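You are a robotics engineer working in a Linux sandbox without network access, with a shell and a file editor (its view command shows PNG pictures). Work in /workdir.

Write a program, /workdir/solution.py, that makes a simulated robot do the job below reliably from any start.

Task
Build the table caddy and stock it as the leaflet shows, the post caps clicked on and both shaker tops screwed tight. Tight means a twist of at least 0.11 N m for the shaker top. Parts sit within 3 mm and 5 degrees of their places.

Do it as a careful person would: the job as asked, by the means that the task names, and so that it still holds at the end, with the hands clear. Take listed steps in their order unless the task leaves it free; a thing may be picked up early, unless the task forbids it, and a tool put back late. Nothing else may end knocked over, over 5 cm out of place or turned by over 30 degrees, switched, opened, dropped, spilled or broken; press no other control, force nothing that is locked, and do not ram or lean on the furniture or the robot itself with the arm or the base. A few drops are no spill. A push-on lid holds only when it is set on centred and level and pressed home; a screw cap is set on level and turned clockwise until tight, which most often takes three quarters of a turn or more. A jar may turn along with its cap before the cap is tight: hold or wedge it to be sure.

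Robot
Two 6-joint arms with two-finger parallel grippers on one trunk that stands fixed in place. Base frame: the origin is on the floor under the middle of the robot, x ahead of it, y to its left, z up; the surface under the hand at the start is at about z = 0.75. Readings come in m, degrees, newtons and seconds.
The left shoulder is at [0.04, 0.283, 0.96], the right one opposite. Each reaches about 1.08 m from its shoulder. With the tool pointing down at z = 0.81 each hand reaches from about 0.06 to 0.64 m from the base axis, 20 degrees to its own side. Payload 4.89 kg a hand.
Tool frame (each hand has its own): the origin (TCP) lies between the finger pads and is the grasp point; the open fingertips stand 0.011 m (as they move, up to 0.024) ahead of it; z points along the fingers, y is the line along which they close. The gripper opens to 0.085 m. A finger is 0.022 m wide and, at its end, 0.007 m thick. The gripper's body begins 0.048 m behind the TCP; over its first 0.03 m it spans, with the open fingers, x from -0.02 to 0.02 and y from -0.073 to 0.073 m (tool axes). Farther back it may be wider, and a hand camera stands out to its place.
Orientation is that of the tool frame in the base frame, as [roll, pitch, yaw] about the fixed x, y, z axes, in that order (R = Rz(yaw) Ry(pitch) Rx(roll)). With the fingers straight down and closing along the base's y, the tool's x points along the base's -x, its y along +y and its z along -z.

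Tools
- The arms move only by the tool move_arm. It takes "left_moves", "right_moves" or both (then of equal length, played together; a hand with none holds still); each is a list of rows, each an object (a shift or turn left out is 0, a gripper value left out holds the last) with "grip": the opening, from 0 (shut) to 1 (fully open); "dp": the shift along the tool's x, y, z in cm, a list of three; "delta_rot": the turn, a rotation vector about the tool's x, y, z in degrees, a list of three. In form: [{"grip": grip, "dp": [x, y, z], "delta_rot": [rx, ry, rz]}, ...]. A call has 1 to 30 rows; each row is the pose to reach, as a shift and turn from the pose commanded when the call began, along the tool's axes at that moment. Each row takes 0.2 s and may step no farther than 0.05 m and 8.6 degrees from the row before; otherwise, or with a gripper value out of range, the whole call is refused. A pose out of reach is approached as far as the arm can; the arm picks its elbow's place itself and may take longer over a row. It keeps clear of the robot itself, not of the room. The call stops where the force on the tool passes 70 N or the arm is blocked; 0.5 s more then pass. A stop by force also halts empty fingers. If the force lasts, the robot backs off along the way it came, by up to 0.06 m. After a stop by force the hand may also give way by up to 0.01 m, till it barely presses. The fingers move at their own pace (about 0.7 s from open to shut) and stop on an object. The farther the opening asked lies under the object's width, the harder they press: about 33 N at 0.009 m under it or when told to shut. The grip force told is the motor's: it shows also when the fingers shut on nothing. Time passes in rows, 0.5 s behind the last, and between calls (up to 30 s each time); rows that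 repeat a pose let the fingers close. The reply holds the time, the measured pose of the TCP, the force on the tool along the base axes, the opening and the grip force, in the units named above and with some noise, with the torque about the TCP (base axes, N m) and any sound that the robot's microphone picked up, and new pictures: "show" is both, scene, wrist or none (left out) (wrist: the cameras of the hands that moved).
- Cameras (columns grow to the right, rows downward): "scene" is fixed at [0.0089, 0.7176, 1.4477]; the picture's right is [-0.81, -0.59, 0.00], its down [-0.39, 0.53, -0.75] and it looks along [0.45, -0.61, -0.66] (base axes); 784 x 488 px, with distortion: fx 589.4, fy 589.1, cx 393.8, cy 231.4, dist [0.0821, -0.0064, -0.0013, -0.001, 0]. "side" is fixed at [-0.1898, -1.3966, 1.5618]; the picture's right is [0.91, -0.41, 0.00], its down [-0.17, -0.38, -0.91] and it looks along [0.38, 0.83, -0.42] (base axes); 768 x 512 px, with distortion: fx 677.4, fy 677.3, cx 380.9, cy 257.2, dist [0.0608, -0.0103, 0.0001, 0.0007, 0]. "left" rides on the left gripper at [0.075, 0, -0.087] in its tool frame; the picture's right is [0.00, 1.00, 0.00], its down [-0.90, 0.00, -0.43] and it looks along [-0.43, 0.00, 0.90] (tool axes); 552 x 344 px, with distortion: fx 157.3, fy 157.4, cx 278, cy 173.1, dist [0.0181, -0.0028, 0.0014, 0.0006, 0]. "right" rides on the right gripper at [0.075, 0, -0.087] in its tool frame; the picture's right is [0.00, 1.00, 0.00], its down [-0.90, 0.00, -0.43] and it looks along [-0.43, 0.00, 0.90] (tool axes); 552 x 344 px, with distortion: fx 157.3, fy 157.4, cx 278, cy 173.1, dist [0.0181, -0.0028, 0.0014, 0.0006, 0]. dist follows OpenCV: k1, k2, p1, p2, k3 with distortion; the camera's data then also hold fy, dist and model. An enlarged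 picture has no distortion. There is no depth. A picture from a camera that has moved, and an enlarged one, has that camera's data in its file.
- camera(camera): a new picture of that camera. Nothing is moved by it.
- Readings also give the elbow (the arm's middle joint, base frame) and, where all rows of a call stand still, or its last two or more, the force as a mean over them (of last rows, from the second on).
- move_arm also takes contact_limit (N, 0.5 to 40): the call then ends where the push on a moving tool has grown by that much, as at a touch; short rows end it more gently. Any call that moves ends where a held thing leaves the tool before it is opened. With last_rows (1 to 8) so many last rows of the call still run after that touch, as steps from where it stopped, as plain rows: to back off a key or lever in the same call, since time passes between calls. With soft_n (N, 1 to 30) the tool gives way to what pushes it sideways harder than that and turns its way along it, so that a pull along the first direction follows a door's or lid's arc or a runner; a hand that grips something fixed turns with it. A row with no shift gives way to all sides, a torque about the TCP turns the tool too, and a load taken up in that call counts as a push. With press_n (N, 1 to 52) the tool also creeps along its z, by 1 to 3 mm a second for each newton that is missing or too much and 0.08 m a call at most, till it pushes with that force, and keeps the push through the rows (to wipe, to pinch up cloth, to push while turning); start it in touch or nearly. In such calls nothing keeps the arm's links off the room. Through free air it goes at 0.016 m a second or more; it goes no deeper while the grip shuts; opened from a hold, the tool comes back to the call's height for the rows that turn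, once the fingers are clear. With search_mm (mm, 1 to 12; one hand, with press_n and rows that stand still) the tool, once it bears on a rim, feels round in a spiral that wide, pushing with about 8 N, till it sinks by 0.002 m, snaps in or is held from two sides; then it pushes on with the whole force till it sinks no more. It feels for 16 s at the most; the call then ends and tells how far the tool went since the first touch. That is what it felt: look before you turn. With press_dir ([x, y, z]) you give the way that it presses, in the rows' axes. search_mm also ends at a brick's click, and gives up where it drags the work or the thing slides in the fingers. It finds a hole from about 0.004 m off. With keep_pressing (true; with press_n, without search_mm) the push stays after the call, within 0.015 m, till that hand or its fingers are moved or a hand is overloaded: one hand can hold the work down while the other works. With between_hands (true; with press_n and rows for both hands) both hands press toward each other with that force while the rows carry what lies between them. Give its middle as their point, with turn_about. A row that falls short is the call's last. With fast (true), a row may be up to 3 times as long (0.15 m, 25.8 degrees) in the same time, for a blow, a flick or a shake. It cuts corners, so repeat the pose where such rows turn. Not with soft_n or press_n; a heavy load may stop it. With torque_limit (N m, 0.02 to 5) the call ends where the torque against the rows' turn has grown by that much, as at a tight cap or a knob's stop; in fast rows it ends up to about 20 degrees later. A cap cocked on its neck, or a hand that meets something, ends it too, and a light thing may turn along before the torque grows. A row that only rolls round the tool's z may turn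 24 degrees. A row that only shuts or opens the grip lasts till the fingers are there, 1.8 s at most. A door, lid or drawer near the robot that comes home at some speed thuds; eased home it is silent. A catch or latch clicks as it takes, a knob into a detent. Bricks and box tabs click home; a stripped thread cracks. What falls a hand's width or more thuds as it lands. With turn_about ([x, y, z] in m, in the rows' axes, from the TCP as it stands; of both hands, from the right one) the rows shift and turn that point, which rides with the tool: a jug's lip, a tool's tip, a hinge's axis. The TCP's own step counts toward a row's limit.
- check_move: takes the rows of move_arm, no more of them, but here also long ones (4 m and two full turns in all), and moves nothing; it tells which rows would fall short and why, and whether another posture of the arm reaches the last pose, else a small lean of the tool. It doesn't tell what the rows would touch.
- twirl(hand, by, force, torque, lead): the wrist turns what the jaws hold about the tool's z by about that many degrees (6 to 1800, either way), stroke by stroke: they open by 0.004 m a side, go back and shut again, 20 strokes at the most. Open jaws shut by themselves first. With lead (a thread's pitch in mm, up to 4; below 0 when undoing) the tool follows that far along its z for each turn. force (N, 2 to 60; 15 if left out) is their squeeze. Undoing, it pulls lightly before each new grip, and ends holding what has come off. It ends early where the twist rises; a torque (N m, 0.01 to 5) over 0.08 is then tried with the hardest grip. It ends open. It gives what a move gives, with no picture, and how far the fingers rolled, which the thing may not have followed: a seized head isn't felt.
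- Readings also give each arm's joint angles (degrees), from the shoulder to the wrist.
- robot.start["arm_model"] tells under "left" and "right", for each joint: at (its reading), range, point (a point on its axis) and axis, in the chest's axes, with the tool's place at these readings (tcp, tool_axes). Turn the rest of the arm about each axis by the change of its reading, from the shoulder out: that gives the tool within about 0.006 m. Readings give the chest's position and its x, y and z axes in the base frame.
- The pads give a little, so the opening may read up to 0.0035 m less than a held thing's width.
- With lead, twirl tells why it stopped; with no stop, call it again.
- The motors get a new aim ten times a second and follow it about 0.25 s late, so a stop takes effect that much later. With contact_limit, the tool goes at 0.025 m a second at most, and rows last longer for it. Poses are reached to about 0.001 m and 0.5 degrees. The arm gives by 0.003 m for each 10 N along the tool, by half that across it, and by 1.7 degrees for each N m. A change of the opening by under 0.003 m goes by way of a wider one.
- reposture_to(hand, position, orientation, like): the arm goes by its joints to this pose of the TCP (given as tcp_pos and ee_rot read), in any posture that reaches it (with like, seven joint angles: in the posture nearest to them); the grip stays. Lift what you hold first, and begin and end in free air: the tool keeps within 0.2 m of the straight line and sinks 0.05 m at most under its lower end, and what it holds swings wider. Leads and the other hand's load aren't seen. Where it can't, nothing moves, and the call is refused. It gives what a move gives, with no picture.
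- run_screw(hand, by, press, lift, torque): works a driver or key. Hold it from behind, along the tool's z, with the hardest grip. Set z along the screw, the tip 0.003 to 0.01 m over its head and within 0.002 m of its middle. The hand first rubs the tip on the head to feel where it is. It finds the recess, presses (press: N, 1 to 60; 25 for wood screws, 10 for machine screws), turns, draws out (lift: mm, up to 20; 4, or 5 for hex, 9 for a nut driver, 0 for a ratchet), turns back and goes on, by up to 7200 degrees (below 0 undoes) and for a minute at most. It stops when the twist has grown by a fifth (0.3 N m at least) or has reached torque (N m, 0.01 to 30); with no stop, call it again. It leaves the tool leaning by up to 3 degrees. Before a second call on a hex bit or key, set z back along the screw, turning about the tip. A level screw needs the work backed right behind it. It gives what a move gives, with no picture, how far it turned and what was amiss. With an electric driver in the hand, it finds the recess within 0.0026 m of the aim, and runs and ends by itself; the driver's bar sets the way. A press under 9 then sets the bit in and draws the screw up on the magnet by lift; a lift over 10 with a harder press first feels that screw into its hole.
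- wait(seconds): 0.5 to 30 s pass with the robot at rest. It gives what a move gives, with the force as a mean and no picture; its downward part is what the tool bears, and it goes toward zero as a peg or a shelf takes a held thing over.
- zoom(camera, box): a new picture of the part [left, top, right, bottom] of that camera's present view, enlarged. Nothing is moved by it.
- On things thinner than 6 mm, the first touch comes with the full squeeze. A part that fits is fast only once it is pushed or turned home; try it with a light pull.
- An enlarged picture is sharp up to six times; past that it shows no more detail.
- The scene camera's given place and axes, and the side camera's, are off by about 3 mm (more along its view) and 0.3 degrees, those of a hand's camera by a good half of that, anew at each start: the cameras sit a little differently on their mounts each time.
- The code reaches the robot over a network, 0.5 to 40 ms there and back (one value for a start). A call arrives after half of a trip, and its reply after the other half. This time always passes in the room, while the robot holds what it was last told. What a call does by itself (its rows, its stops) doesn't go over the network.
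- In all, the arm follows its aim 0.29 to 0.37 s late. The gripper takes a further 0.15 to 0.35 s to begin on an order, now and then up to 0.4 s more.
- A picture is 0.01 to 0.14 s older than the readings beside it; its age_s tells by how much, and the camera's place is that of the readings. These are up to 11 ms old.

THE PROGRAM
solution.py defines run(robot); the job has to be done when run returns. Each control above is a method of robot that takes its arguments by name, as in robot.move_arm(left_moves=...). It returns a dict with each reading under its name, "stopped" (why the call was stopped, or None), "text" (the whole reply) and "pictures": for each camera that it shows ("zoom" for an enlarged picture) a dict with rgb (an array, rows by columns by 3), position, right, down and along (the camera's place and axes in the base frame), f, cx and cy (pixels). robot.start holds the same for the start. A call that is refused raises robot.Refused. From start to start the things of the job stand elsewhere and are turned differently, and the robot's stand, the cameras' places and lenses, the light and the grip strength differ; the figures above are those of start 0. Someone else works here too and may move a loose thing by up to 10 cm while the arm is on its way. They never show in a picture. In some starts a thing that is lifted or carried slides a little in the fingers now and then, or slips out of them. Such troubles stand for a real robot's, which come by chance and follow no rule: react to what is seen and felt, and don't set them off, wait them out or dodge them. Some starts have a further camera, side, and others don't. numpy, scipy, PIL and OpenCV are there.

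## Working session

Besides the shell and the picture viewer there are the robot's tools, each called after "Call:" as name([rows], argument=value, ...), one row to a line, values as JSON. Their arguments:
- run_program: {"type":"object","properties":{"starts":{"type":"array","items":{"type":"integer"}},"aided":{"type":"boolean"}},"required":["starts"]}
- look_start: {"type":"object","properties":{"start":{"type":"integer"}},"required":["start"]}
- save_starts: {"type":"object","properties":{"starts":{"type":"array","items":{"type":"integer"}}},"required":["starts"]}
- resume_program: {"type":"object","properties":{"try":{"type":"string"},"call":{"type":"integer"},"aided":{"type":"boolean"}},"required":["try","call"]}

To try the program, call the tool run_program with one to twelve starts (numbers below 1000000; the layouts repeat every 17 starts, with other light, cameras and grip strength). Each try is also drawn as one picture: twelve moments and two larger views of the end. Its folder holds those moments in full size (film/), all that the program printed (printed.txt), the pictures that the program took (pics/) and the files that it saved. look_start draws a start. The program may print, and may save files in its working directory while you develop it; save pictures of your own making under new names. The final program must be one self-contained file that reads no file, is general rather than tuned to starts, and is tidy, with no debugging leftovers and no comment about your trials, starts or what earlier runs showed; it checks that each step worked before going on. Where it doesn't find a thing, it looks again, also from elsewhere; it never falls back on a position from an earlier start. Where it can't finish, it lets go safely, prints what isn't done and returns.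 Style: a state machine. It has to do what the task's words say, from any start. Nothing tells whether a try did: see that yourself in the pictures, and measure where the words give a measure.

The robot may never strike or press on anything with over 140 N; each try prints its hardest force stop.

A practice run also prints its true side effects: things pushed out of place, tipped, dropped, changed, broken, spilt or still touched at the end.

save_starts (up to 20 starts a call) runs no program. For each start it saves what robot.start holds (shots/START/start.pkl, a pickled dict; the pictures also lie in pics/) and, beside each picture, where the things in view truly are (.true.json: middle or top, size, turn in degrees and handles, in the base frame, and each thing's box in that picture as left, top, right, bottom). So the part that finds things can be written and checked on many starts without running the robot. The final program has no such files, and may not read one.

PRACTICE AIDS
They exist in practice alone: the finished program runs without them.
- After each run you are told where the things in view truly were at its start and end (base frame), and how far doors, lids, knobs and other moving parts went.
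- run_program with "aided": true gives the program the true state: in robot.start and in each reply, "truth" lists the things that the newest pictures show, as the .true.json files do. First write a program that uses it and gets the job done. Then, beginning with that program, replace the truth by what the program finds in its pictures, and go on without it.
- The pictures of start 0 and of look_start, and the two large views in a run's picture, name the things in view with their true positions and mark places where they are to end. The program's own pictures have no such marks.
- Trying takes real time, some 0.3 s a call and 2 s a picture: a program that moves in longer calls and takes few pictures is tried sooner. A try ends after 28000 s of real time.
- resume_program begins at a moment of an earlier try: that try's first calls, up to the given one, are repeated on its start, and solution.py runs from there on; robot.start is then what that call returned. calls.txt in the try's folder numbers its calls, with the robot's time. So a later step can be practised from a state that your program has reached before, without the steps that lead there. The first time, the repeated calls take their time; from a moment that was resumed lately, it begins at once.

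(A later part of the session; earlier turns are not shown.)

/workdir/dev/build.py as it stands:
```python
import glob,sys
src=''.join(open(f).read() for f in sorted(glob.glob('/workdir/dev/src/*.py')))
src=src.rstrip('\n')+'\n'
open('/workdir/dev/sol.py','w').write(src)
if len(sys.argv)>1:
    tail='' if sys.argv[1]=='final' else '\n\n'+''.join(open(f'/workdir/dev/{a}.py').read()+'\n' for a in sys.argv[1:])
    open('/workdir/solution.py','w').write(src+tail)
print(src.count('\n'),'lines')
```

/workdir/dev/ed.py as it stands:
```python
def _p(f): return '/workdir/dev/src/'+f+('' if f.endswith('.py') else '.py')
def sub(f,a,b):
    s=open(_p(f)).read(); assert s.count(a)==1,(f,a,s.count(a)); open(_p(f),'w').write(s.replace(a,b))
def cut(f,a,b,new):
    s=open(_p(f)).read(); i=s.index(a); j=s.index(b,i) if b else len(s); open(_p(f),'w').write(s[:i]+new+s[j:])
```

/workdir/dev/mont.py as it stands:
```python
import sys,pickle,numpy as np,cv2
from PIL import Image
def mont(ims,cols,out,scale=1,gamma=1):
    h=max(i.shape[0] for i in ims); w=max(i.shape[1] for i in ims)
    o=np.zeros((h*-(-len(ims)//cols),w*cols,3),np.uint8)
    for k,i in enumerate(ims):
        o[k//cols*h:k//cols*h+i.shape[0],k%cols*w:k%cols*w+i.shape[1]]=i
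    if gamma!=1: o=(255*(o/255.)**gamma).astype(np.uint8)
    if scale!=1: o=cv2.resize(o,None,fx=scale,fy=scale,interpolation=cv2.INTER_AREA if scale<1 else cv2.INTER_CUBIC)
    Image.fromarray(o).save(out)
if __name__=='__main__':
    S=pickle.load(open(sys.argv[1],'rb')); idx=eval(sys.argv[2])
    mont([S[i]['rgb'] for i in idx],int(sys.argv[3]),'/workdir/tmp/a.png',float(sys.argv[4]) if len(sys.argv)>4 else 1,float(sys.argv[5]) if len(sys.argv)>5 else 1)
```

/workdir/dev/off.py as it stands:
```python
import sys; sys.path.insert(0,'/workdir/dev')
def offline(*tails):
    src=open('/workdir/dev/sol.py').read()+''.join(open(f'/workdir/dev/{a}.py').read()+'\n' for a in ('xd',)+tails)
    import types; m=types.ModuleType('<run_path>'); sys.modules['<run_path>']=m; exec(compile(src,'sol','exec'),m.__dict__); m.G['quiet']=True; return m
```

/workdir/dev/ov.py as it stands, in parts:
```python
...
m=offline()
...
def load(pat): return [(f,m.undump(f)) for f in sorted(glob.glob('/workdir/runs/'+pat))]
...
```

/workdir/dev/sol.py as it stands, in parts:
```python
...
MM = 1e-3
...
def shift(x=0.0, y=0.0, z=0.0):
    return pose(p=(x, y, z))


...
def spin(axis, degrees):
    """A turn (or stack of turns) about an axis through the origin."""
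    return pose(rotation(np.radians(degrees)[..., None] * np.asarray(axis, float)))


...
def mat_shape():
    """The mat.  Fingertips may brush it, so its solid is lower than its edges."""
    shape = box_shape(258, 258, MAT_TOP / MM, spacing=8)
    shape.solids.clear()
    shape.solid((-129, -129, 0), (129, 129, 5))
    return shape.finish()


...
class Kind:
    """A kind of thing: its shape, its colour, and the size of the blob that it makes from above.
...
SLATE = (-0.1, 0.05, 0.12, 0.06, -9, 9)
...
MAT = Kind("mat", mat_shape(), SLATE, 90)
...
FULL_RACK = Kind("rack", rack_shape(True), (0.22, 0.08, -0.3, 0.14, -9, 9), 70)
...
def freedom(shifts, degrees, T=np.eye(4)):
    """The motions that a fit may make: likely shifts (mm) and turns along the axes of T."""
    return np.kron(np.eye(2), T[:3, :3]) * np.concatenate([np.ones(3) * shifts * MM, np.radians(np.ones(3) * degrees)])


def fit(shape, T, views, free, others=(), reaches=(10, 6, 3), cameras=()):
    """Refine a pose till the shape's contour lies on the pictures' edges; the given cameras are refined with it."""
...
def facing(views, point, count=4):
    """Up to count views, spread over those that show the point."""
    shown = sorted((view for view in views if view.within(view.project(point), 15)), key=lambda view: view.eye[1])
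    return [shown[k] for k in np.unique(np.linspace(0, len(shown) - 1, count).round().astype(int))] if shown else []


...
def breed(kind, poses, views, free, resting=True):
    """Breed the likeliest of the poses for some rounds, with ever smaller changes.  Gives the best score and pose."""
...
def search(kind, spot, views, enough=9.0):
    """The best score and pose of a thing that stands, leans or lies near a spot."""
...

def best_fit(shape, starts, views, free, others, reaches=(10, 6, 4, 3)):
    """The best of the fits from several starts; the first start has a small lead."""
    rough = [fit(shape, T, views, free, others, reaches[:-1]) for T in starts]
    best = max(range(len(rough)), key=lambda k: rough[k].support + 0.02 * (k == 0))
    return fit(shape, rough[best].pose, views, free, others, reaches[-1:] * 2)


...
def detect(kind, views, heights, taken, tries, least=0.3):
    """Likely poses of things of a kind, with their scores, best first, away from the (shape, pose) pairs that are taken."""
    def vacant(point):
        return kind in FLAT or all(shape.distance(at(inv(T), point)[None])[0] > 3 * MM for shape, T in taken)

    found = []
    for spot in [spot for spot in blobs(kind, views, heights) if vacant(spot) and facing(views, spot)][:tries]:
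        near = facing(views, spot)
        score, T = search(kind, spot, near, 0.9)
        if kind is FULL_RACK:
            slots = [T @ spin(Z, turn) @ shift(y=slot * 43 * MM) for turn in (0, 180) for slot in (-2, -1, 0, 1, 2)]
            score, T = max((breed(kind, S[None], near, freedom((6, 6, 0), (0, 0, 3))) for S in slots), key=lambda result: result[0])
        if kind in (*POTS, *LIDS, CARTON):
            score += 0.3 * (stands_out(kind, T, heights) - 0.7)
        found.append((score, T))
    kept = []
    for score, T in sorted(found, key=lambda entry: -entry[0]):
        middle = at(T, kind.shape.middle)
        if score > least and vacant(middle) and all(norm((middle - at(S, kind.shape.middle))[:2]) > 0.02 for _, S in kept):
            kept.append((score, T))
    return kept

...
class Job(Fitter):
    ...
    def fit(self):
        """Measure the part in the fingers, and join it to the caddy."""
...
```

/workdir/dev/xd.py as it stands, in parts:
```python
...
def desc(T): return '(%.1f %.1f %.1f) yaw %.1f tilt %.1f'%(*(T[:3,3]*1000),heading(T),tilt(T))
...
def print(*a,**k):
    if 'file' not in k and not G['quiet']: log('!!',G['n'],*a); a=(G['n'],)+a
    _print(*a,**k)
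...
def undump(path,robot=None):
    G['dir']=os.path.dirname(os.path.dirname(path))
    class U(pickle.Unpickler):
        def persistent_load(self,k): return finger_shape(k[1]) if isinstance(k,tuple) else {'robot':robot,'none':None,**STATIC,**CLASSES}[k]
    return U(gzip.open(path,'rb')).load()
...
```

```bash
cd /workdir && sed -n 75,158p dev/src/30_parts.py && cat dev/src/40_sight.py | sed -n 1,187p && sed -n 70,125p dev/src/60_world.py && ls runs | tail -30 && ls runs/054_start163/rec | head -20
```

```text
def box_shape(length, width, height, radius=0.5, spacing=5):
    shape = Shape(spacing)
    shape.block((-length / 2, -width / 2, 0), (length / 2, width / 2, height), corner=radius, radius=radius)
    return shape.finish()


def mat_shape():
    """The mat.  Fingertips may brush it, so its solid is lower than its edges."""
    shape = box_shape(258, 258, MAT_TOP / MM, spacing=8)
    shape.solids.clear()
    shape.solid((-129, -129, 0), (129, 129, 5))
    return shape.finish()


def rack_shape(boards):
    """The rack with its cheeks; with boards, as it looks when full."""
    shape = Shape(6)
    shape.block((-129.5, -108.5, 0), (129.5, 108.5, 8), ends=(1,))
    for kind, x, y in RACK:
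        if boards:
            shape.add(kind.shape, seat(x, y, 8))
        else:
            for side in (-1, 1):
                shape.solid((x - 34, y + side * 3.5, 8), (x + 34, y + side * 10, 21))
    return shape.finish()


class Kind:
    """A kind of thing: its shape, its colour, and the size of the blob that it makes from above.

    A colour is given by the middle and width of log(red / green) and log(blue / green), and by bounds
    on the log brightness, all taken relative to the room."""

    def __init__(self, name, shape, colour, blob, tint=0.5, flips=()):
        self.name, self.shape, self.colour, self.blob, self.tint = name, shape, colour, blob * MM, tint
        self.flips = np.array([turned(np.eye(4), np.radians(flip), shape.middle) for flip in [0 * Z, *flips]])
        inside = np.random.default_rng(0).uniform(shape.low, shape.high, (20000, 3))
        self.inside = inside[shape.distance(inside) < -1.5 * MM][:40]
        self.sparse, gaps = [], np.ones(len(shape.skin))
        while len(self.sparse) < 110:
            self.sparse.append(gaps.argmax())
            gaps = np.minimum(gaps, norm(shape.skin - shape.skin[gaps.argmax()]))

    def righted(self, T):
        """Of the poses that look the same as T, the most upright."""
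        return T @ self.flips[np.argmin(tilt(T @ self.flips).round())]


WALNUT, OAK = (0.25, 0.08, -0.14, 0.1, -9, 9), (0.21, 0.08, -0.34, 0.1, -9, 9)
SLATE = (-0.1, 0.05, 0.12, 0.06, -9, 9)
BASE = Kind("base", base_shape(), WALNUT, 60)
MAT = Kind("mat", mat_shape(), SLATE, 90)
LONG = Kind("long board", board_shape([(109.5, 0), (109.5, 55)]).finish(), OAK, 30, flips=[180 * Y])
END = Kind("end board", board_shape([(50, 0), (50, 55), (3, 55), (3, 27.5)]).finish(), OAK, 25)
HANDLE = Kind("handle", handle_shape(), OAK, 40)
DIVIDER = Kind("divider", board_shape([(3, 27.5), (3, 0), (51.5, 0), (51.5, 55)]).finish(), WALNUT, 25)
CAP = Kind("post cap", lid_shape(12, 10.8, 8.3, 14.5, 4.8, 2.6), (0.2, 0.12, -0.9, 0.3, -9, 9), 8)
TOP = Kind("shaker top", lid_shape(17.5, 13.2, 14.55, 16.3, 15.1, 0.3), (-0.02, 0.06, 0.06, 0.08, 0.15, 9), 10)
SALT = Kind("salt pot", pot_shape(13.1, NECK, 10.8), (0, 0.05, 0.03, 0.06, 0.2, 9), 15)
PEPPER = Kind("pepper pot", pot_shape(13.1, NECK, 10.8), (0, 0.12, 0.05, 0.12, -9, -0.1), 15, tint=0.2)
SHAKER = Kind("shaker", shaker_shape(), SALT.colour, 15)
CHILLI = Kind("chilli pot", pot_shape(16.7, 76.7), (0.72, 0.3, -0.02, 0.14, -9, 9), 15)
PICKS = Kind("toothpick pot", pot_shape(13, 80, 15), (-0.4, 0.15, 0.33, 0.13, -9, 9), 15)
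WAD = Kind("napkin wad", box_shape(104, 38, 104), (0.04, 0.04, -0.05, 0.05, 0.1, 9), 22, flips=[90 * Y, 180 * Y, 270 * Y])
CARTON = Kind("sugar carton", box_shape(101.8, 38.9, 67.5), (-0.49, 0.13, -0.35, 0.13, -9, 9), 22, flips=[180 * Y])
LEAFLET, LEAFLET_LEAN = Kind("leaflet", box_shape(150, 426, 300, spacing=12), WAD.colour, 90), 31
RACK = [(DIVIDER, -68, -86), (DIVIDER, 68, -86), (END, -68, -43), (END, 68, -43), (LONG, 0, 0), (LONG, 0, 43), (HANDLE, 0, 86)]
EMPTY_RACK = Kind("rack", rack_shape(False), SLATE, 70)
FULL_RACK = Kind("rack", rack_shape(True), (0.22, 0.08, -0.3, 0.14, -9, 9), 70)
FULL_RACK.inside = np.vstack([kind.inside[:8] + np.array([x, y, 8]) * MM for kind, x, y in RACK])
FLAT, POTS, LIDS = (BASE, MAT, EMPTY_RACK, FULL_RACK), (SALT, PEPPER, CHILLI, PICKS, SHAKER), (CAP, TOP)
BOARDS, PACKS, FIXED = (LONG, END, HANDLE, DIVIDER), (WAD, CARTON), (LONG, END, HANDLE, CAP)

# The leaflet's steps; each lists its parts with their seats in the frame of the base.
STEPS = [
    [(LONG, seat(0, b * POST[1])) for b in (1, -1)],
    [(END, seat(a * POST[0], 0, yaw=90)) for a in (1, -1)],
    [(HANDLE, seat(0, 0))],
    [(DIVIDER, seat(a * 58.5, 0, yaw=90)) for a in (1, -1)],
    [(CAP, seat(a * POST[0], b * POST[1], WALL)) for a, b in CORNERS],
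    [(kind, seat(a * 84.4, b * 25.6)) for kind, (a, b) in zip((SALT, CHILLI, PEPPER, PICKS), CORNERS)],
    [(TOP, seat(a * 84.4, -25.6, FLOOR + TIGHT)) for a in (-1, 1)],
    [(CARTON, seat(0, -27.25))],
    [(WAD, seat(0, 27.25))]]


# ---------------------------------------------------------------------- sight

CAMERA = frame(unit([-0.9026, 0, -0.4305]), unit([-0.4305, 0, 0.9026]), (0.075, 0, -0.087))
FRAME, FOCAL = np.array([552, 344]), 157.3


class Camera:
    """What is known of a hand camera's errors: how it sits, the bias of its given place, its colour cast."""

    def __init__(self):
        self.mount, self.bias, self.count, self.cast = np.zeros(6), np.zeros(6), 0, np.zeros(2)

    def compare(self, given, tcp):
        nominal = tcp @ CAMERA
        self.count += 1
        self.bias += (np.r_[(nominal - given)[:3, 3], turn_between(given, nominal)] - self.bias) / self.count

    def correct(self, given):
        steady = pose(cv2.Rodrigues(self.bias[3:])[0] @ given[:3, :3], given[:3, 3] + self.bias[:3])
        return steady @ pose(cv2.Rodrigues(self.mount[3:])[0], self.mount[:3])


class View:
    """An enlarged picture from a hand camera, and the things that stood in its way."""

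    def __init__(self, picture, camera, tcp, screens=()):
        self.rgb, self.camera, self.screens = picture["rgb"], camera, list(screens)
        self.given = frame(picture["down"], picture["along"], picture["position"])
        camera.compare(self.given, tcp)
        self.focal, self.centre = picture["f"], np.array([picture["cx"], picture["cy"]])
        self.size = np.array(self.rgb.shape[1::-1])
        self.tone = cv2.GaussianBlur(np.sqrt(self.rgb.astype(np.float32) + 8), (0, 0), 0.8)
        self.shrink = min(1.0, (self.given[2, 3] - TABLE) / self.focal / (1.3 * MM))
        self._maps = {}

    @property
    def pose(self):
        return self.camera.correct(self.given)

    @property
    def eye(self):
        return self.pose[:3, 3]

    def project(self, points):
        T = self.pose
        local = (points - T[:3, 3]) @ T[:3, :3]
        return self.focal * local[..., :2] / np.maximum(local[..., 2:], 0.005) + self.centre

    def within(self, pixels, border=2):
        return np.all((pixels > border) & (pixels < self.size - 1 - border), -1)

    def hues(self):
        """The picture, shrunk, as log(red / green), log(blue / green) and log brightness."""
        small = cv2.resize(self.rgb, None, fx=self.shrink, fy=self.shrink, interpolation=cv2.INTER_AREA)
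        red, green, blue = np.log(small.astype(np.float32) + 4).transpose(2, 0, 1)
        return np.dstack([red - green, blue - green, green - np.median(green)])

    def grain(self):
        """The shrunk picture's edges, as strength times the cosine and sine of twice their direction."""
        small = cv2.resize(np.sqrt(self.rgb.astype(np.float32) + 8), None, fx=self.shrink, fy=self.shrink, interpolation=cv2.INTER_AREA)
        dx, dy = (cv2.Sobel(small, -1, *order) / 8 for order in ((1, 0), (0, 1)))
        doubled = np.dstack([np.sum(dx * dx - dy * dy, 2), np.sum(2 * dx * dy, 2)])
        return cv2.GaussianBlur(doubled / (norm(doubled)[..., None] + 0.45 ** 2), (0, 0), 0.7)

    def likeness(self, colour):
        """A map of how well the shrunk picture matches a colour; the last one is kept."""
        if colour not in self._maps:
            red, red_width, blue, blue_width, darkest, lightest = colour
            off = (self.hues[..., :2] - self.camera.cast - (red, blue)) / (red_width, blue_width)
            bounds = np.clip(0.5 + 2.5 * np.minimum(self.hues[..., 2] - darkest, lightest - self.hues[..., 2]), 0, 1)
            self._maps = {colour: cv2.GaussianBlur((bounds / (1 + (np.sum(off ** 2, 2) / 2) ** 2)).astype(np.float32), (0, 0), 0.7)}
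        return self._maps[colour]

    def sample(self, image, pixels):
        """Values of a shrunk picture at pixels of the full one; 0 outside it."""
        return cv2.remap(image, ((pixels + 0.5) * self.shrink - 0.5).astype(np.float32), None, cv2.INTER_LINEAR)

    def resemblance(self, kind, poses):
        """For each pose, sums and their counts: of matching edges, of the colour within, of the colour around."""
        shape, index, count = kind.shape, kind.sparse, len(kind.sparse)
        local = (inv(self.pose) @ poses).astype(np.float32)
        points = apply(local, np.vstack([shape.skin[index], kind.inside, shape.middle]).astype(np.float32))
        rays = points[..., :2] / np.maximum(points[..., 2:], 0.005)
        pixels = np.float32(self.focal) * rays + self.centre.astype(np.float32)
        seen, eye = self.within(pixels), inv(local)[:, :3, 3]
        front_a, front_b = (eye @ n[index].T > np.sum(n * shape.core, 1)[index] for n in (shape.a, shape.b))
        outline = seen[:, :count] & (front_a != front_b)
        shown = outline | (seen[:, :count] & front_a & (shape.radius[index] < 2.5 * MM))
        along = shape.along[index].astype(np.float32) @ np.swapaxes(local[:, :3, :3], 1, 2)
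        u, v = (along[..., k] - rays[:, :count, k] * along[..., 2] for k in (0, 1))
        grain = self.sample(self.grain, pixels[:, :count])
        agree = (grain[..., 0] * (v * v - u * u) - grain[..., 1] * 2 * u * v) / (u * u + v * v + 1e-9)
        outward = np.stack([v, -u], -1) / (np.hypot(u, v)[..., None] + 1e-9)
        outward *= np.sign(np.sum(outward * (pixels[:, :count] - pixels[:, -1:]), -1))[..., None]
        lopsided = norm(np.sum((agree * outline)[..., None] * outward, 1))
        likeness = self.likeness(kind.colour)
        around = self.sample(likeness, pixels[:, :count] + outward * np.float32(3 / self.shrink))
        return np.array([np.sum(agree * shown, 1) - 0.6 * lopsided, shown.sum(1),
                         self.sample(likeness, pixels[:, count:]).sum(1), seen[:, count:].sum(1),
                         np.sum(around * outline, 1), outline.sum(1)])

    def screened(self, points, others=()):
        """Which of the points lie behind the hands or behind one of the others (shape, pose)."""
        hidden, eye, middle = np.zeros(len(points), bool), self.eye, points.mean(0)
        way, spread = unit(middle - eye), norm(points - middle).max()
        for shape, T in [*self.screens, *others]:
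            offset = at(T, shape.middle) - eye
            if norm(offset - way * np.clip(offset @ way, 0, norm(middle - eye))) < shape.reach + spread:
                back = inv(T)
                hidden |= shape.hides(at(back, eye), apply(back, points))
        return hidden

    def edges(self, shape, T, reach, others=()):
        """For each contour point in sight: the picture's edges within reach pixels across it."""
        eye = at(inv(T), self.eye)
        points, normals, shown, outline = shape.contour(eye)
        index = np.flatnonzero(shown & self.within(self.project(apply(T, points))))
        probes = points[index] + 0.4 * MM * normals[index]
        if len(index):
            index = index[~(shape.hides(eye, probes) | self.screened(apply(T, probes), others))]
        if len(index) < 4:
            return None
        points = apply(T, points[index])
        pixels = self.project(points)
        along = unit(self.project(points + MM * shape.along[index] @ T[:3, :3].T) - pixels)
        across = np.stack([-along[:, 1], along[:, 0]], 1)
        line = pixels[:, None] + np.arange(-reach - 2, reach + 3)[:, None] * across[:, None]
        tone = sum(cv2.remap(self.tone, (line + k * along[:, None]).astype(np.float32), None, cv2.INTER_LINEAR,
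                             borderMode=cv2.BORDER_REPLICATE) for k in (-1.5, 0, 1.5))
        slope = norm(tone[:, 2:] - tone[:, :-2]) / 6
        before, here, after = slope[:, :-2], slope[:, 1:-1], slope[:, 2:]
        offsets = np.arange(-reach, reach + 1) + np.clip(
            0.5 * (before - after) / np.minimum(before - 2 * here + after, -1e-6), -0.5, 0.5)
        strengths = ((here > before) & (here >= after)) * here ** 2 / (here ** 2 + 0.25 ** 2)
        return Edges(index, points, across, offsets, strengths, outline[index])

    def gradients(self, edges, middle):
        """How the edges move across themselves with a shift and turn of the thing, and of the mount."""
        T = self.pose
        local = (edges.points - T[:3, 3]) @ T[:3, :3]
        pull = np.column_stack([edges.across, -np.sum(edges.across * local[:, :2], 1) / local[:, 2]]) * self.focal / local[:, 2:]
        world = pull @ T[:3, :3].T
        return np.hstack([world, np.cross(edges.points - middle, world)]), -np.hstack([pull, np.cross(local, pull)])


Edges = collections.namedtuple("Edges", "index points across offsets strengths outline")
Fit = collections.namedtuple("Fit", "pose support count doubt")
MOUNT_PLAY = np.array([0.002] * 3 + [0.003] * 3)


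def freedom(shifts, degrees, T=np.eye(4)):
    """The motions that a fit may make: likely shifts (mm) and turns along the axes of T."""
    return np.kron(np.eye(2), T[:3, :3]) * np.concatenate([np.ones(3) * shifts * MM, np.radians(np.ones(3) * degrees)])


def fit(shape, T, views, free, others=(), reaches=(10, 6, 3), cameras=()):
    """Refine a pose till the shape's contour lies on the pictures' edges; the given cameras are refined with it."""
    state = np.concatenate([np.zeros(6), *(camera.mount / MOUNT_PLAY for camera in cameras)])
    for reach in reaches:
        middle, rows, found = at(T, shape.middle), [], []
        for view in views:
            edges = view.edges(shape, T, reach, others)
            if edges:
                of_thing, of_mount = view.gradients(edges, middle)
                rows.append(np.hstack([of_thing @ free, *(of_mount * MOUNT_PLAY * (c is view.camera) for c in cameras)]))
                found.append(edges)
        if not found:
            return Fit(T, 0.0, 0, np.full(6, np.inf))
        J, offsets, strengths = np.vstack(rows), np.vstack([e.offsets for e in found]), np.vstack([e.strengths for e in found])
        step = np.zeros(len(state))
        for blur in np.geomspace(reach / 2, max(0.7, reach / 5), 8):
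            votes = strengths * np.exp(-0.5 * ((offsets - (J @ step)[:, None]) / blur) ** 2)
            total = votes.sum(1)
            weights = total / (total + 0.2) / blur ** 2
            normal = J.T @ (J * weights[:, None]) + np.eye(len(state))
            step = np.linalg.solve(normal, J.T @ (weights * (votes * offsets).sum(1) / (total + 1e-9)) - state)
        state += step
        motion = free @ step[:6]
        T = trued(moved(turned(T, motion[3:], middle), motion[:3]))
        for k, camera in enumerate(cameras, 1):
            camera.mount = state[6 * k:6 * k + 6] * MOUNT_PLAY
    doubt = np.sqrt(np.diag(free @ np.linalg.inv(normal)[:6, :6] @ free.T))
    return Fit(T, float(np.minimum(total, 1).mean()), len(total), doubt)
        self.arms, self.parts, self.heights, self.clutter = arms, [], np.zeros(GRID.shape[:2]), None
        self.table, self.lanes = np.zeros(GRID.shape[:2], bool), []
        self.note_relief()

    def other(self, arm):
        return self.arms[arm is self.arms[0]]

    def shapes(self, *ignore):
        return [(part.kind.shape, part.pose) for part in self.parts if part not in ignore]

    def note_relief(self, heights=np.nan):
        """Whatever rises from the table is clutter, unless a known part accounts for it.  Where things stand, there is table."""
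        self.heights = np.where(np.isnan(heights), self.heights, heights)
        clutter = self.heights.copy()
        for part in self.parts:
            if part.sure or part.kind in (MAT, EMPTY_RACK):
                self.table[cells(part.hull)] = True
            if part.kind is not MAT:
                top = np.inf if part.kind is BASE and part.sure else part.hull[:, 2].max() - TABLE
                own = footprint(part.hull, 0.02) & (self.heights < top + 0.03)
                clutter[own] = 0
                self.heights[own & part.sure] = 0
        clutter = ndimage.grey_opening(np.where(clutter > 0.018, clutter, 0), 3)
        if not np.array_equal(clutter, self.clutter):
            self.table |= (clutter > 0) & (np.abs(GRID[..., 0] - 0.68) < 0.12)
            self.clutter, self.room = clutter, clearance(clutter, self.LAYERS)

    def free_spots(self, part):
        """Some level places for the part, first those that have room all round, are near, suit both arms and keep off the lanes."""
        radius, levels = norm(part.kind.shape.high[:2]), np.zeros(GRID.shape[:2])
        free, vacant = footprint(GRID[self.table], -radius - 0.01), self.room[0] > 0.01
        for thing in self.parts:
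            if thing.kind is MAT:
                inside = footprint(thing.hull, -radius - 0.004)
                free &= inside | ~footprint(thing.hull, radius + 0.008)
                levels[inside] = MAT_TOP
            elif thing is not part:
                vacant &= ~footprint(thing.hull, 0)
        for stay in part.stays[:-1]:
            free &= norm((GRID - stay)[..., :2]) > 0.05
        room = ndimage.distance_transform_edt(vacant) * CELL - radius
        usable, chosen = free & (room > 0.012), []
        spots = (GRID + levels[..., None] * Z)[usable]
        costs = norm(spots - (0.5, 0, TABLE)) + 0.7 * norm(spots - part.middle) - 4 * np.minimum(room[usable], 0.07)
        for lane in self.lanes:
            costs -= 6 * np.minimum(ndimage.distance_transform_edt(~footprint(lane, 0))[usable] * CELL - radius, 0.1)
        spots = spots[np.argsort(costs)]
        while len(spots) and len(chosen) < 16:
            chosen.append(spots[0])
            spots = spots[norm(spots - spots[0]) > 0.06]
        return chosen

    def corner(self):
        """The table stands in a corner.  The arms keep to a smaller x and y than these, short of its walls; the rack needs more room."""
        return 0.92, max([0.69] + [part.middle[1] + 0.35 for part in self.parts if part.kind is EMPTY_RACK])

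049_start117
049_start118
049_start135
050_start115
051_start118
052_start118
053_start136
053_start137
053_start140
053_start141
053_start143
053_start144
053_start145
053_start146
053_start149
053_start150
053_start151
053_start152
054_start153
054_start154
054_start155
054_start156
054_start157
054_start158
054_start159
054_start160
054_start161
054_start162
054_start163
054_start164
0034_detect_BASE_1.pkl
0081_calibrate_BASE_2.pkl
0081_detect_CAP_12.pkl
0081_detect_CARTON_5.pkl
0081_detect_CHILLI_7.pkl
0081_detect_FULL_RACK_3.pkl
0081_detect_MAT_4.pkl
0081_detect_PEPPER_10.pkl
0081_detect_PICKS_9.pkl
0081_detect_SALT_8.pkl
0081_detect_TOP_11.pkl
0081_detect_WAD_6.pkl
0085_study_CARTON_13.pkl
0089_study_PICKS_14.pkl
0093_study_CHILLI_15.pkl
0097_study_TOP_16.pkl
0101_study_CAP_17.pkl
0105_study_CAP_18.pkl
0109_study_SALT_19.pkl
0113_study_WAD_20.pkl
```

```bash
cd /workdir && ls runs/054_start163 | head -20; ls runs/*/rec/*detect_MAT* | wc -l; cat dev/ov.py | head -60; ls shots | head -30; python3 - <<'E'
import json,glob
for k in range(17):
    fs=glob.glob(f'shots/{k}/**/*.true.json',recursive=True)
    names={}
    for f in fs:
        d=json.load(open(f))
        L=d if isinstance(d,list) else d.get('things',d)
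        for t in (L if isinstance(L,list) else L.values()):
            if 'mat' in str(t.get('name','')): names[t['name']]={a:b for a,b in t.items() if a not in('name','box')}
    print(k,names)
E
```

```text
calls.txt
ck
film
film.png
log.txt
pics
printed.txt
rec
solution.py
59
import sys,glob; sys.path.insert(0,'/workdir/dev')
from off import offline
from mont import *
import cv2
m=offline()
def draw(v,shape,T,others,col=(0,255,0),img=None):
    img=v.rgb.copy() if img is None else img
    e=v.edges(shape,T,3,others)
    if e:
        for p in v.project(e.points): cv2.circle(img,tuple(int(round(x*16)) for x in p),20,col,-1,cv2.LINE_AA,4)
    return img
def load(pat): return [(f,m.undump(f)) for f in sorted(glob.glob('/workdir/runs/'+pat))]
if __name__=='__main__':
    out=[]
    for pat in sys.argv[1].split(','):
      for f,(name,a,k,r) in load(pat):
        sh=a[0].shape if name=='identify' else a[0]; oth=a[3] if name=='identify' else a[4]
        for v in a[2]:
            e=v.edges(sh,r.pose,3,oth)
            if e and (len(sys.argv)<5 or np.abs(v.project(m.at(r.pose,sh.middle))-v.size/2).max()<120): out.append(draw(v,sh,r.pose,oth))
    print(len(out)); mont(out,int(sys.argv[2]),'/workdir/tmp/a.png',float(sys.argv[3]),0.8)
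0
1
10
11
12
13
14
15
16
2
3
4
5
6
7
8
9
0 {}
1 {}
2 {}
3 {}
4 {}
5 {}
6 {}
7 {}
8 {}
9 {}
10 {}
11 {}
12 {}
13 {}
14 {}
15 {}
16 {}
```

```bash
cd /workdir && cat > tmp/t24.py <<'E'
import sys,glob,re,time; sys.path.insert(0,'dev')
import ov; m=ov.m
globals().update({k:v for k,v in m.__dict__.items() if not k.startswith('__') and k!='print'})
fs=sorted(glob.glob('runs/*/rec/*detect_MAT*'),key=lambda f:(int(re.search(r'start(\d+)',f)[1])%17,f))
for f in fs:
    try: name,a,k,r=undump(f)
    except Exception as e: print(f,'ERR',e); continue
    s=int(re.search(r'start(\d+)',f)[1])
    if not r: print(s%17,s,'none'); continue
    T=r[0][1]; views=a[1]
    res=fit(MAT.shape,T,facing(views,T[:3,3],6),freedom((4,4,0.3),(0.01,0.01,2)),(),(6,4,3,2))
    print(s%17,s,'%.2f'%r[0][0],desc(T),'| %.2f %d'%(res.support,res.count),desc(res.pose))
E
time python3 tmp/t24.py
```

```text
0 0 0.91 (420.6 -162.0 749.9) yaw -179.9 tilt 0.0 | 0.74 678 (420.0 -161.4 749.4) yaw 180.0 tilt 0.0
0 68 0.90 (419.4 -160.4 749.9) yaw 90.5 tilt 0.0 | 0.76 683 (419.6 -160.1 749.9) yaw 90.0 tilt 0.0
0 136 0.89 (420.3 -160.1 749.9) yaw 90.3 tilt 0.0 | 0.79 683 (419.9 -160.2 749.7) yaw 90.0 tilt 0.0
0 153 0.91 (419.2 -161.0 749.9) yaw 90.1 tilt 0.0 | 0.82 680 (419.5 -160.6 749.9) yaw 90.0 tilt 0.0
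1 52 0.87 (419.7 -260.3 749.9) yaw -179.9 tilt 0.0 | 0.76 576 (419.7 -260.5 749.8) yaw -179.9 tilt 0.0
1 137 0.87 (419.6 -260.5 749.9) yaw 179.7 tilt 0.0 | 0.78 578 (419.4 -260.6 749.9) yaw -179.9 tilt 0.0
1 154 0.90 (419.2 -260.3 749.9) yaw 179.9 tilt 0.0 | 0.79 578 (419.5 -260.1 750.0) yaw -180.0 tilt 0.0
2 53 0.86 (510.5 -101.0 749.9) yaw 87.5 tilt 0.0 | 0.65 679 (510.6 -101.1 750.3) yaw 87.5 tilt 0.0
2 70 0.86 (510.8 -101.6 749.9) yaw 87.7 tilt 0.0 | 0.65 680 (510.4 -101.5 750.3) yaw 87.6 tilt 0.0
2 87 0.88 (510.6 -101.4 749.9) yaw 87.5 tilt 0.0 | 0.66 673 (510.8 -101.2 750.4) yaw 87.6 tilt 0.0
2 104 0.86 (510.9 -101.2 749.9) yaw 87.7 tilt 0.0 | 0.67 680 (510.6 -101.5 750.3) yaw 87.6 tilt 0.0
2 155 0.86 (510.9 -101.2 749.9) yaw 87.9 tilt 0.0 | 0.63 680 (510.8 -101.5 750.4) yaw 87.6 tilt 0.0
3 54 0.78 (469.8 -210.1 749.9) yaw -89.9 tilt 0.0 | 0.63 466 (469.6 -210.1 750.4) yaw -90.0 tilt 0.0
3 105 0.81 (469.7 -210.1 749.9) yaw -89.8 tilt 0.0 | 0.67 466 (469.7 -210.3 749.9) yaw -90.0 tilt 0.0
3 156 0.82 (469.8 -210.6 749.9) yaw -90.1 tilt 0.0 | 0.69 468 (469.7 -210.7 750.1) yaw -90.0 tilt 0.0
4 38 0.87 (519.3 -210.0 757.9) yaw 90.2 tilt 180.0 | 0.77 430 (519.3 -210.4 758.0) yaw 90.0 tilt 180.0
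4 140 0.88 (519.3 -210.4 757.9) yaw 90.1 tilt 180.0 | 0.76 466 (519.6 -210.5 757.9) yaw 90.1 tilt 180.0
4 157 0.85 (520.0 -210.0 749.9) yaw -89.7 tilt 0.0 | 0.76 428 (519.5 -210.0 749.9) yaw -90.0 tilt 0.0
5 73 0.82 (519.7 -210.1 749.9) yaw 89.9 tilt 0.0 | 0.73 466 (519.4 -210.3 749.7) yaw 90.1 tilt 0.0
5 90 0.81 (519.2 -210.1 749.9) yaw 90.0 tilt 0.0 | 0.72 429 (519.3 -209.9 749.7) yaw 90.0 tilt 0.0
5 141 0.84 (519.0 -209.7 749.9) yaw 90.2 tilt 0.0 | 0.72 466 (519.2 -210.2 749.9) yaw 90.1 tilt 0.0
5 158 0.79 (518.6 -210.0 749.9) yaw 90.4 tilt 0.0 | 0.68 466 (519.2 -209.9 750.0) yaw 90.1 tilt 0.0
6 57 0.78 (432.4 -160.2 749.9) yaw 90.1 tilt 0.0 | 0.61 684 (432.5 -160.2 750.3) yaw 90.0 tilt 0.0
6 74 0.85 (469.7 -159.6 749.9) yaw -179.8 tilt 0.0 | 0.77 684 (469.9 -160.0 750.5) yaw 180.0 tilt 0.0
6 91 0.89 (469.8 -160.3 749.9) yaw 179.8 tilt 0.0 | 0.79 682 (469.9 -160.6 750.3) yaw -180.0 tilt 0.0
6 108 0.76 (432.8 -160.4 749.9) yaw 90.1 tilt 0.0 | 0.58 680 (432.7 -160.6 750.3) yaw 90.1 tilt 0.0
6 159 0.78 (433.1 -159.7 749.9) yaw 90.0 tilt 0.0 | 0.61 684 (432.9 -160.2 750.6) yaw 90.0 tilt 0.0
7 58 0.86 (519.7 -260.2 749.9) yaw -179.7 tilt 0.0 | 0.76 578 (519.6 -260.2 750.0) yaw -179.9 tilt 0.0
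7 143 0.87 (520.1 -260.2 757.9) yaw 89.8 tilt 180.0 | 0.76 576 (519.8 -260.5 757.7) yaw 90.1 tilt 180.0
7 160 0.82 (518.9 -260.2 749.9) yaw 90.2 tilt 0.0 | 0.71 578 (519.5 -260.3 750.0) yaw 90.2 tilt 0.0
8 93 0.83 (464.4 -106.8 749.9) yaw 92.9 tilt 0.0 | 0.68 662 (464.5 -107.3 750.1) yaw 93.0 tilt 0.0
8 144 0.63 (464.9 -119.3 749.9) yaw -176.8 tilt 0.0 | 0.41 618 (465.1 -120.3 749.9) yaw -176.9 tilt 0.0
8 161 0.82 (464.6 -107.3 749.9) yaw 93.0 tilt 0.0 | 0.69 660 (464.7 -107.5 750.1) yaw 93.1 tilt 0.0
9 77 0.91 (419.6 -160.2 749.9) yaw 179.9 tilt 0.0 | 0.85 681 (419.4 -160.5 749.6) yaw -180.0 tilt 0.0
9 94 0.92 (419.3 -160.6 749.9) yaw -179.8 tilt 0.0 | 0.83 681 (419.4 -160.8 750.0) yaw 180.0 tilt 0.0
9 145 0.93 (419.0 -160.4 749.9) yaw -179.9 tilt 0.0 | 0.83 684 (419.4 -160.5 750.0) yaw -180.0 tilt 0.0
9 162 0.91 (419.5 -160.1 749.9) yaw 90.1 tilt 0.0 | 0.82 680 (419.5 -160.5 749.9) yaw 90.0 tilt 0.0
10 61 0.72 (519.0 -310.1 749.9) yaw 90.2 tilt 0.0 | 0.60 570 (519.4 -310.2 750.0) yaw 90.1 tilt 0.0
10 146 0.72 (519.3 -310.1 749.9) yaw 90.1 tilt 0.0 | 0.61 572 (519.6 -310.3 750.2) yaw 90.0 tilt 0.0
10 163 0.69 (481.7 -309.9 757.9) yaw 90.1 tilt 180.0 | 0.51 570 (481.9 -310.2 758.4) yaw 90.2 tilt 180.0
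11 79 0.71 (519.6 -160.2 749.9) yaw 90.1 tilt 0.0 | 0.61 686 (519.4 -160.2 749.9) yaw 90.1 tilt 0.0
11 113 0.73 (519.3 -160.3 749.9) yaw 89.9 tilt 0.0 | 0.61 680 (519.2 -160.6 749.7) yaw 90.1 tilt 0.0
11 164 0.74 (519.5 -160.0 749.9) yaw -180.0 tilt 0.0 | 0.63 682 (519.4 -160.1 750.0) yaw -179.9 tilt 0.0
12 80 0.85 (520.1 -260.0 749.9) yaw -179.9 tilt 0.0 | 0.70 576 (519.6 -260.3 750.0) yaw -179.9 tilt 0.0
12 97 0.84 (519.3 -260.4 749.9) yaw -180.0 tilt 0.0 | 0.67 576 (519.5 -260.5 750.0) yaw -179.9 tilt 0.0
12 114 0.84 (519.6 -260.3 749.9) yaw -180.0 tilt 0.0 | 0.69 578 (519.5 -260.5 749.9) yaw -179.9 tilt 0.0
13 81 0.96 (569.0 -210.4 749.9) yaw -179.9 tilt 0.0 | 0.79 466 (569.6 -210.3 750.0) yaw -179.9 tilt 0.0
13 115 0.95 (568.9 -210.3 749.9) yaw 180.0 tilt 0.0 | 0.76 430 (569.4 -210.2 750.7) yaw 180.0 tilt 0.0
13 149 0.97 (569.4 -209.9 749.9) yaw -179.8 tilt 0.0 | 0.76 466 (569.5 -210.0 750.4) yaw -179.9 tilt 0.0
14 99 0.86 (569.3 -160.1 749.9) yaw 0.3 tilt 0.0 | 0.71 682 (569.3 -160.0 749.5) yaw 0.2 tilt 0.0
14 150 0.83 (568.6 -160.4 749.9) yaw 0.2 tilt 0.0 | 0.68 682 (569.5 -160.1 750.5) yaw -0.1 tilt 0.0
15 83 0.86 (519.6 -210.5 749.9) yaw 90.3 tilt 0.0 | 0.65 466 (519.3 -210.5 750.1) yaw 90.1 tilt 0.0
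15 117 0.84 (519.5 -210.5 749.9) yaw 90.0 tilt 0.0 | 0.65 431 (519.3 -210.0 749.9) yaw 90.1 tilt 0.0
15 151 0.86 (520.4 -210.2 749.9) yaw 90.1 tilt 0.0 | 0.65 430 (519.9 -210.3 750.3) yaw 90.2 tilt 0.0
16 84 0.93 (407.1 -160.0 749.9) yaw 177.9 tilt 0.0 | 0.74 684 (407.3 -160.2 749.9) yaw 177.8 tilt 0.0
16 101 0.93 (407.3 -159.8 749.9) yaw 178.0 tilt 0.0 | 0.77 682 (407.6 -160.3 750.0) yaw 177.8 tilt 0.0
16 118 0.95 (406.9 -160.0 749.9) yaw 88.0 tilt 0.0 | 0.76 703 (407.2 -160.3 749.7) yaw 87.8 tilt 0.0
16 135 0.91 (406.9 -159.8 749.9) yaw 88.2 tilt 0.0 | 0.74 700 (407.3 -160.2 749.7) yaw 87.8 tilt 0.0
16 152 0.93 (407.7 -160.2 749.9) yaw 87.8 tilt 0.0 | 0.77 684 (407.6 -160.4 749.3) yaw 87.8 tilt 0.0
real	0m18.620s
user	0m8.527s
sys	0m0.440s
```

```bash
cd /workdir && cp -r dev/src dev/old/src_054 && python3 - <<'E'
import sys; sys.path.insert(0,'dev')
from ed import *
sub('30_parts','MAT = Kind("mat", mat_shape(), SLATE, 90)','MAT = Kind("mat", mat_shape(), SLATE, 90, flips=[180 * Y])')
sub('45_find','''        if kind is FULL_RACK:
            slots = [T @ spin(Z, turn) @ shift(y=slot * 43 * MM) for turn in (0, 180) for slot in (-2, -1, 0, 1, 2)]
            score, T = max((breed(kind, S[None], near, freedom((6, 6, 0), (0, 0, 3))) for S in slots), key=lambda result: result[0])
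''','''        if kind in (FULL_RACK, MAT):
            score, T = slid(kind, T, near)
''')
sub('45_find','''def best_fit(shape''','''def slid(kind, T, views):
    """The best score and pose among those slid along from T: a long edge may have been taken for another beside it."""
    turning, steps = ((0, 180), range(-86, 87, 43)) if kind is FULL_RACK else ((0, 90), range(-60, 61, 12))
    starts = [T @ spin(Z, turn) @ shift(y=step * MM) for turn in turning for step in steps]
    return max((breed(kind, S[None], views, freedom((6, 6, 0), (0, 0, 3))) for S in starts), key=lambda result: result[0])


def best_fit(shape''')
E
python3 dev/build.py && cat > tmp/t25.py <<'E'
import sys,glob,re,time; sys.path.insert(0,'dev')
import ov; m=ov.m
globals().update({k:v for k,v in m.__dict__.items() if not k.startswith('__') and k!='print'})
fs=sorted(glob.glob('runs/*/rec/*detect_MAT*'),key=lambda f:(int(re.search(r'start(\d+)',f)[1])%17,f))
for f in fs:
    s=int(re.search(r'start(\d+)',f)[1])
    if s%17 not in (6,8,10,11,4): continue
    name,a,k,r=undump(f)
    t=time.time(); r=detect(MAT,*a[1:],**k); t=time.time()-t
    T=r[0][1]; views=a[1]
    res=fit(MAT.shape,T,facing(views,T[:3,3],6),freedom((4,4,0.3),(0.01,0.01,2)),(),(6,4,3,2))
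    print(s%17,s,'%.1fs %.2f'%(t,r[0][0]),desc(T),'| %.2f %d'%(res.support,res.count),desc(res.pose),flush=True)
E
time python3 tmp/t25.py
```

```text
2413 lines
 > detect mat 0.89(519 -210 t0)
4 38 3.5s 0.89 (519.3 -210.0 749.9) yaw -0.0 tilt 0.0 | 0.76 430 (519.3 -210.4 750.0) yaw 0.0 tilt 0.0
 > detect mat 0.88(519 -210 t0)
4 140 3.5s 0.88 (519.3 -210.5 752.9) yaw -89.9 tilt 0.0 | 0.73 466 (519.9 -210.6 751.2) yaw -89.9 tilt 0.0
 > detect mat 0.88(520 -210 t0)
4 157 3.5s 0.88 (519.5 -209.9 749.9) yaw -0.0 tilt 0.0 | 0.76 428 (519.5 -210.0 749.9) yaw 0.0 tilt 0.0
 > detect mat 0.89(469 -160 t0)
6 57 3.4s 0.89 (469.4 -160.3 749.9) yaw -180.0 tilt 0.0 | 0.77 684 (469.4 -160.2 750.1) yaw -180.0 tilt 0.0
 > detect mat 0.87(470 -160 t0)
6 74 3.5s 0.87 (469.9 -159.9 752.9) yaw 90.0 tilt 0.0 | 0.75 683 (470.1 -160.0 751.5) yaw 90.0 tilt 0.0
 > detect mat 0.90(470 -160 t0)
6 91 3.5s 0.90 (469.9 -160.4 749.9) yaw -180.0 tilt 0.0 | 0.79 682 (469.9 -160.6 750.3) yaw -180.0 tilt 0.0
 > detect mat 0.86(470 -160 t0)
6 108 3.5s 0.86 (469.6 -160.5 752.9) yaw 90.0 tilt 0.0 | 0.74 680 (469.9 -160.6 751.4) yaw 90.0 tilt 0.0
 > detect mat 0.88(470 -160 t0)
6 159 3.5s 0.88 (469.9 -159.9 749.9) yaw -180.0 tilt 0.0 | 0.78 684 (469.8 -160.2 750.5) yaw -180.0 tilt 0.0
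 > detect mat 0.83(465 -107 t0)
8 93 3.6s 0.83 (464.6 -107.2 749.9) yaw 92.8 tilt 0.0 | 0.68 662 (464.5 -107.3 750.1) yaw 93.0 tilt 0.0
 > detect mat 0.85(465 -107 t0)
8 144 3.6s 0.85 (464.5 -107.0 749.9) yaw 92.9 tilt 0.0 | 0.68 671 (464.8 -107.3 750.4) yaw 93.0 tilt 0.0
 > detect mat 0.82(465 -107 t0)
8 161 3.6s 0.82 (464.7 -107.3 749.9) yaw 92.9 tilt 0.0 | 0.69 660 (464.7 -107.5 750.1) yaw 93.1 tilt 0.0
 > detect mat 0.73(519 -310 t0)
10 61 3.5s 0.73 (519.3 -310.1 749.9) yaw 90.1 tilt 0.0 | 0.60 570 (519.4 -310.2 750.0) yaw 90.1 tilt 0.0
 > detect mat 0.74(520 -310 t0)
10 146 3.6s 0.74 (519.8 -310.3 752.9) yaw 90.0 tilt 0.0 | 0.59 571 (520.0 -310.4 751.8) yaw 90.0 tilt 0.0
 > detect mat 0.71(520 -310 t0)
10 163 3.5s 0.71 (519.6 -310.0 752.9) yaw 90.1 tilt 0.0 | 0.57 570 (519.8 -310.2 751.9) yaw 90.1 tilt 0.0
 > detect mat 0.71(519 -160 t0)
11 79 4.0s 0.71 (519.4 -160.1 749.9) yaw 0.0 tilt 0.0 | 0.60 686 (519.4 -160.2 749.9) yaw 0.1 tilt 0.0
 > detect mat 0.74(519 -161 t0)
11 113 3.8s 0.74 (519.2 -160.6 749.9) yaw 90.0 tilt 0.0 | 0.61 680 (519.2 -160.6 749.7) yaw 90.1 tilt 0.0
 > detect mat 0.75(519 -160 t0)
11 164 3.7s 0.75 (519.4 -159.9 749.9) yaw 90.1 tilt 0.0 | 0.63 682 (519.4 -160.1 750.0) yaw 90.1 tilt 0.0
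real	1m3.592s
user	1m3.633s
sys	0m0.144s
```

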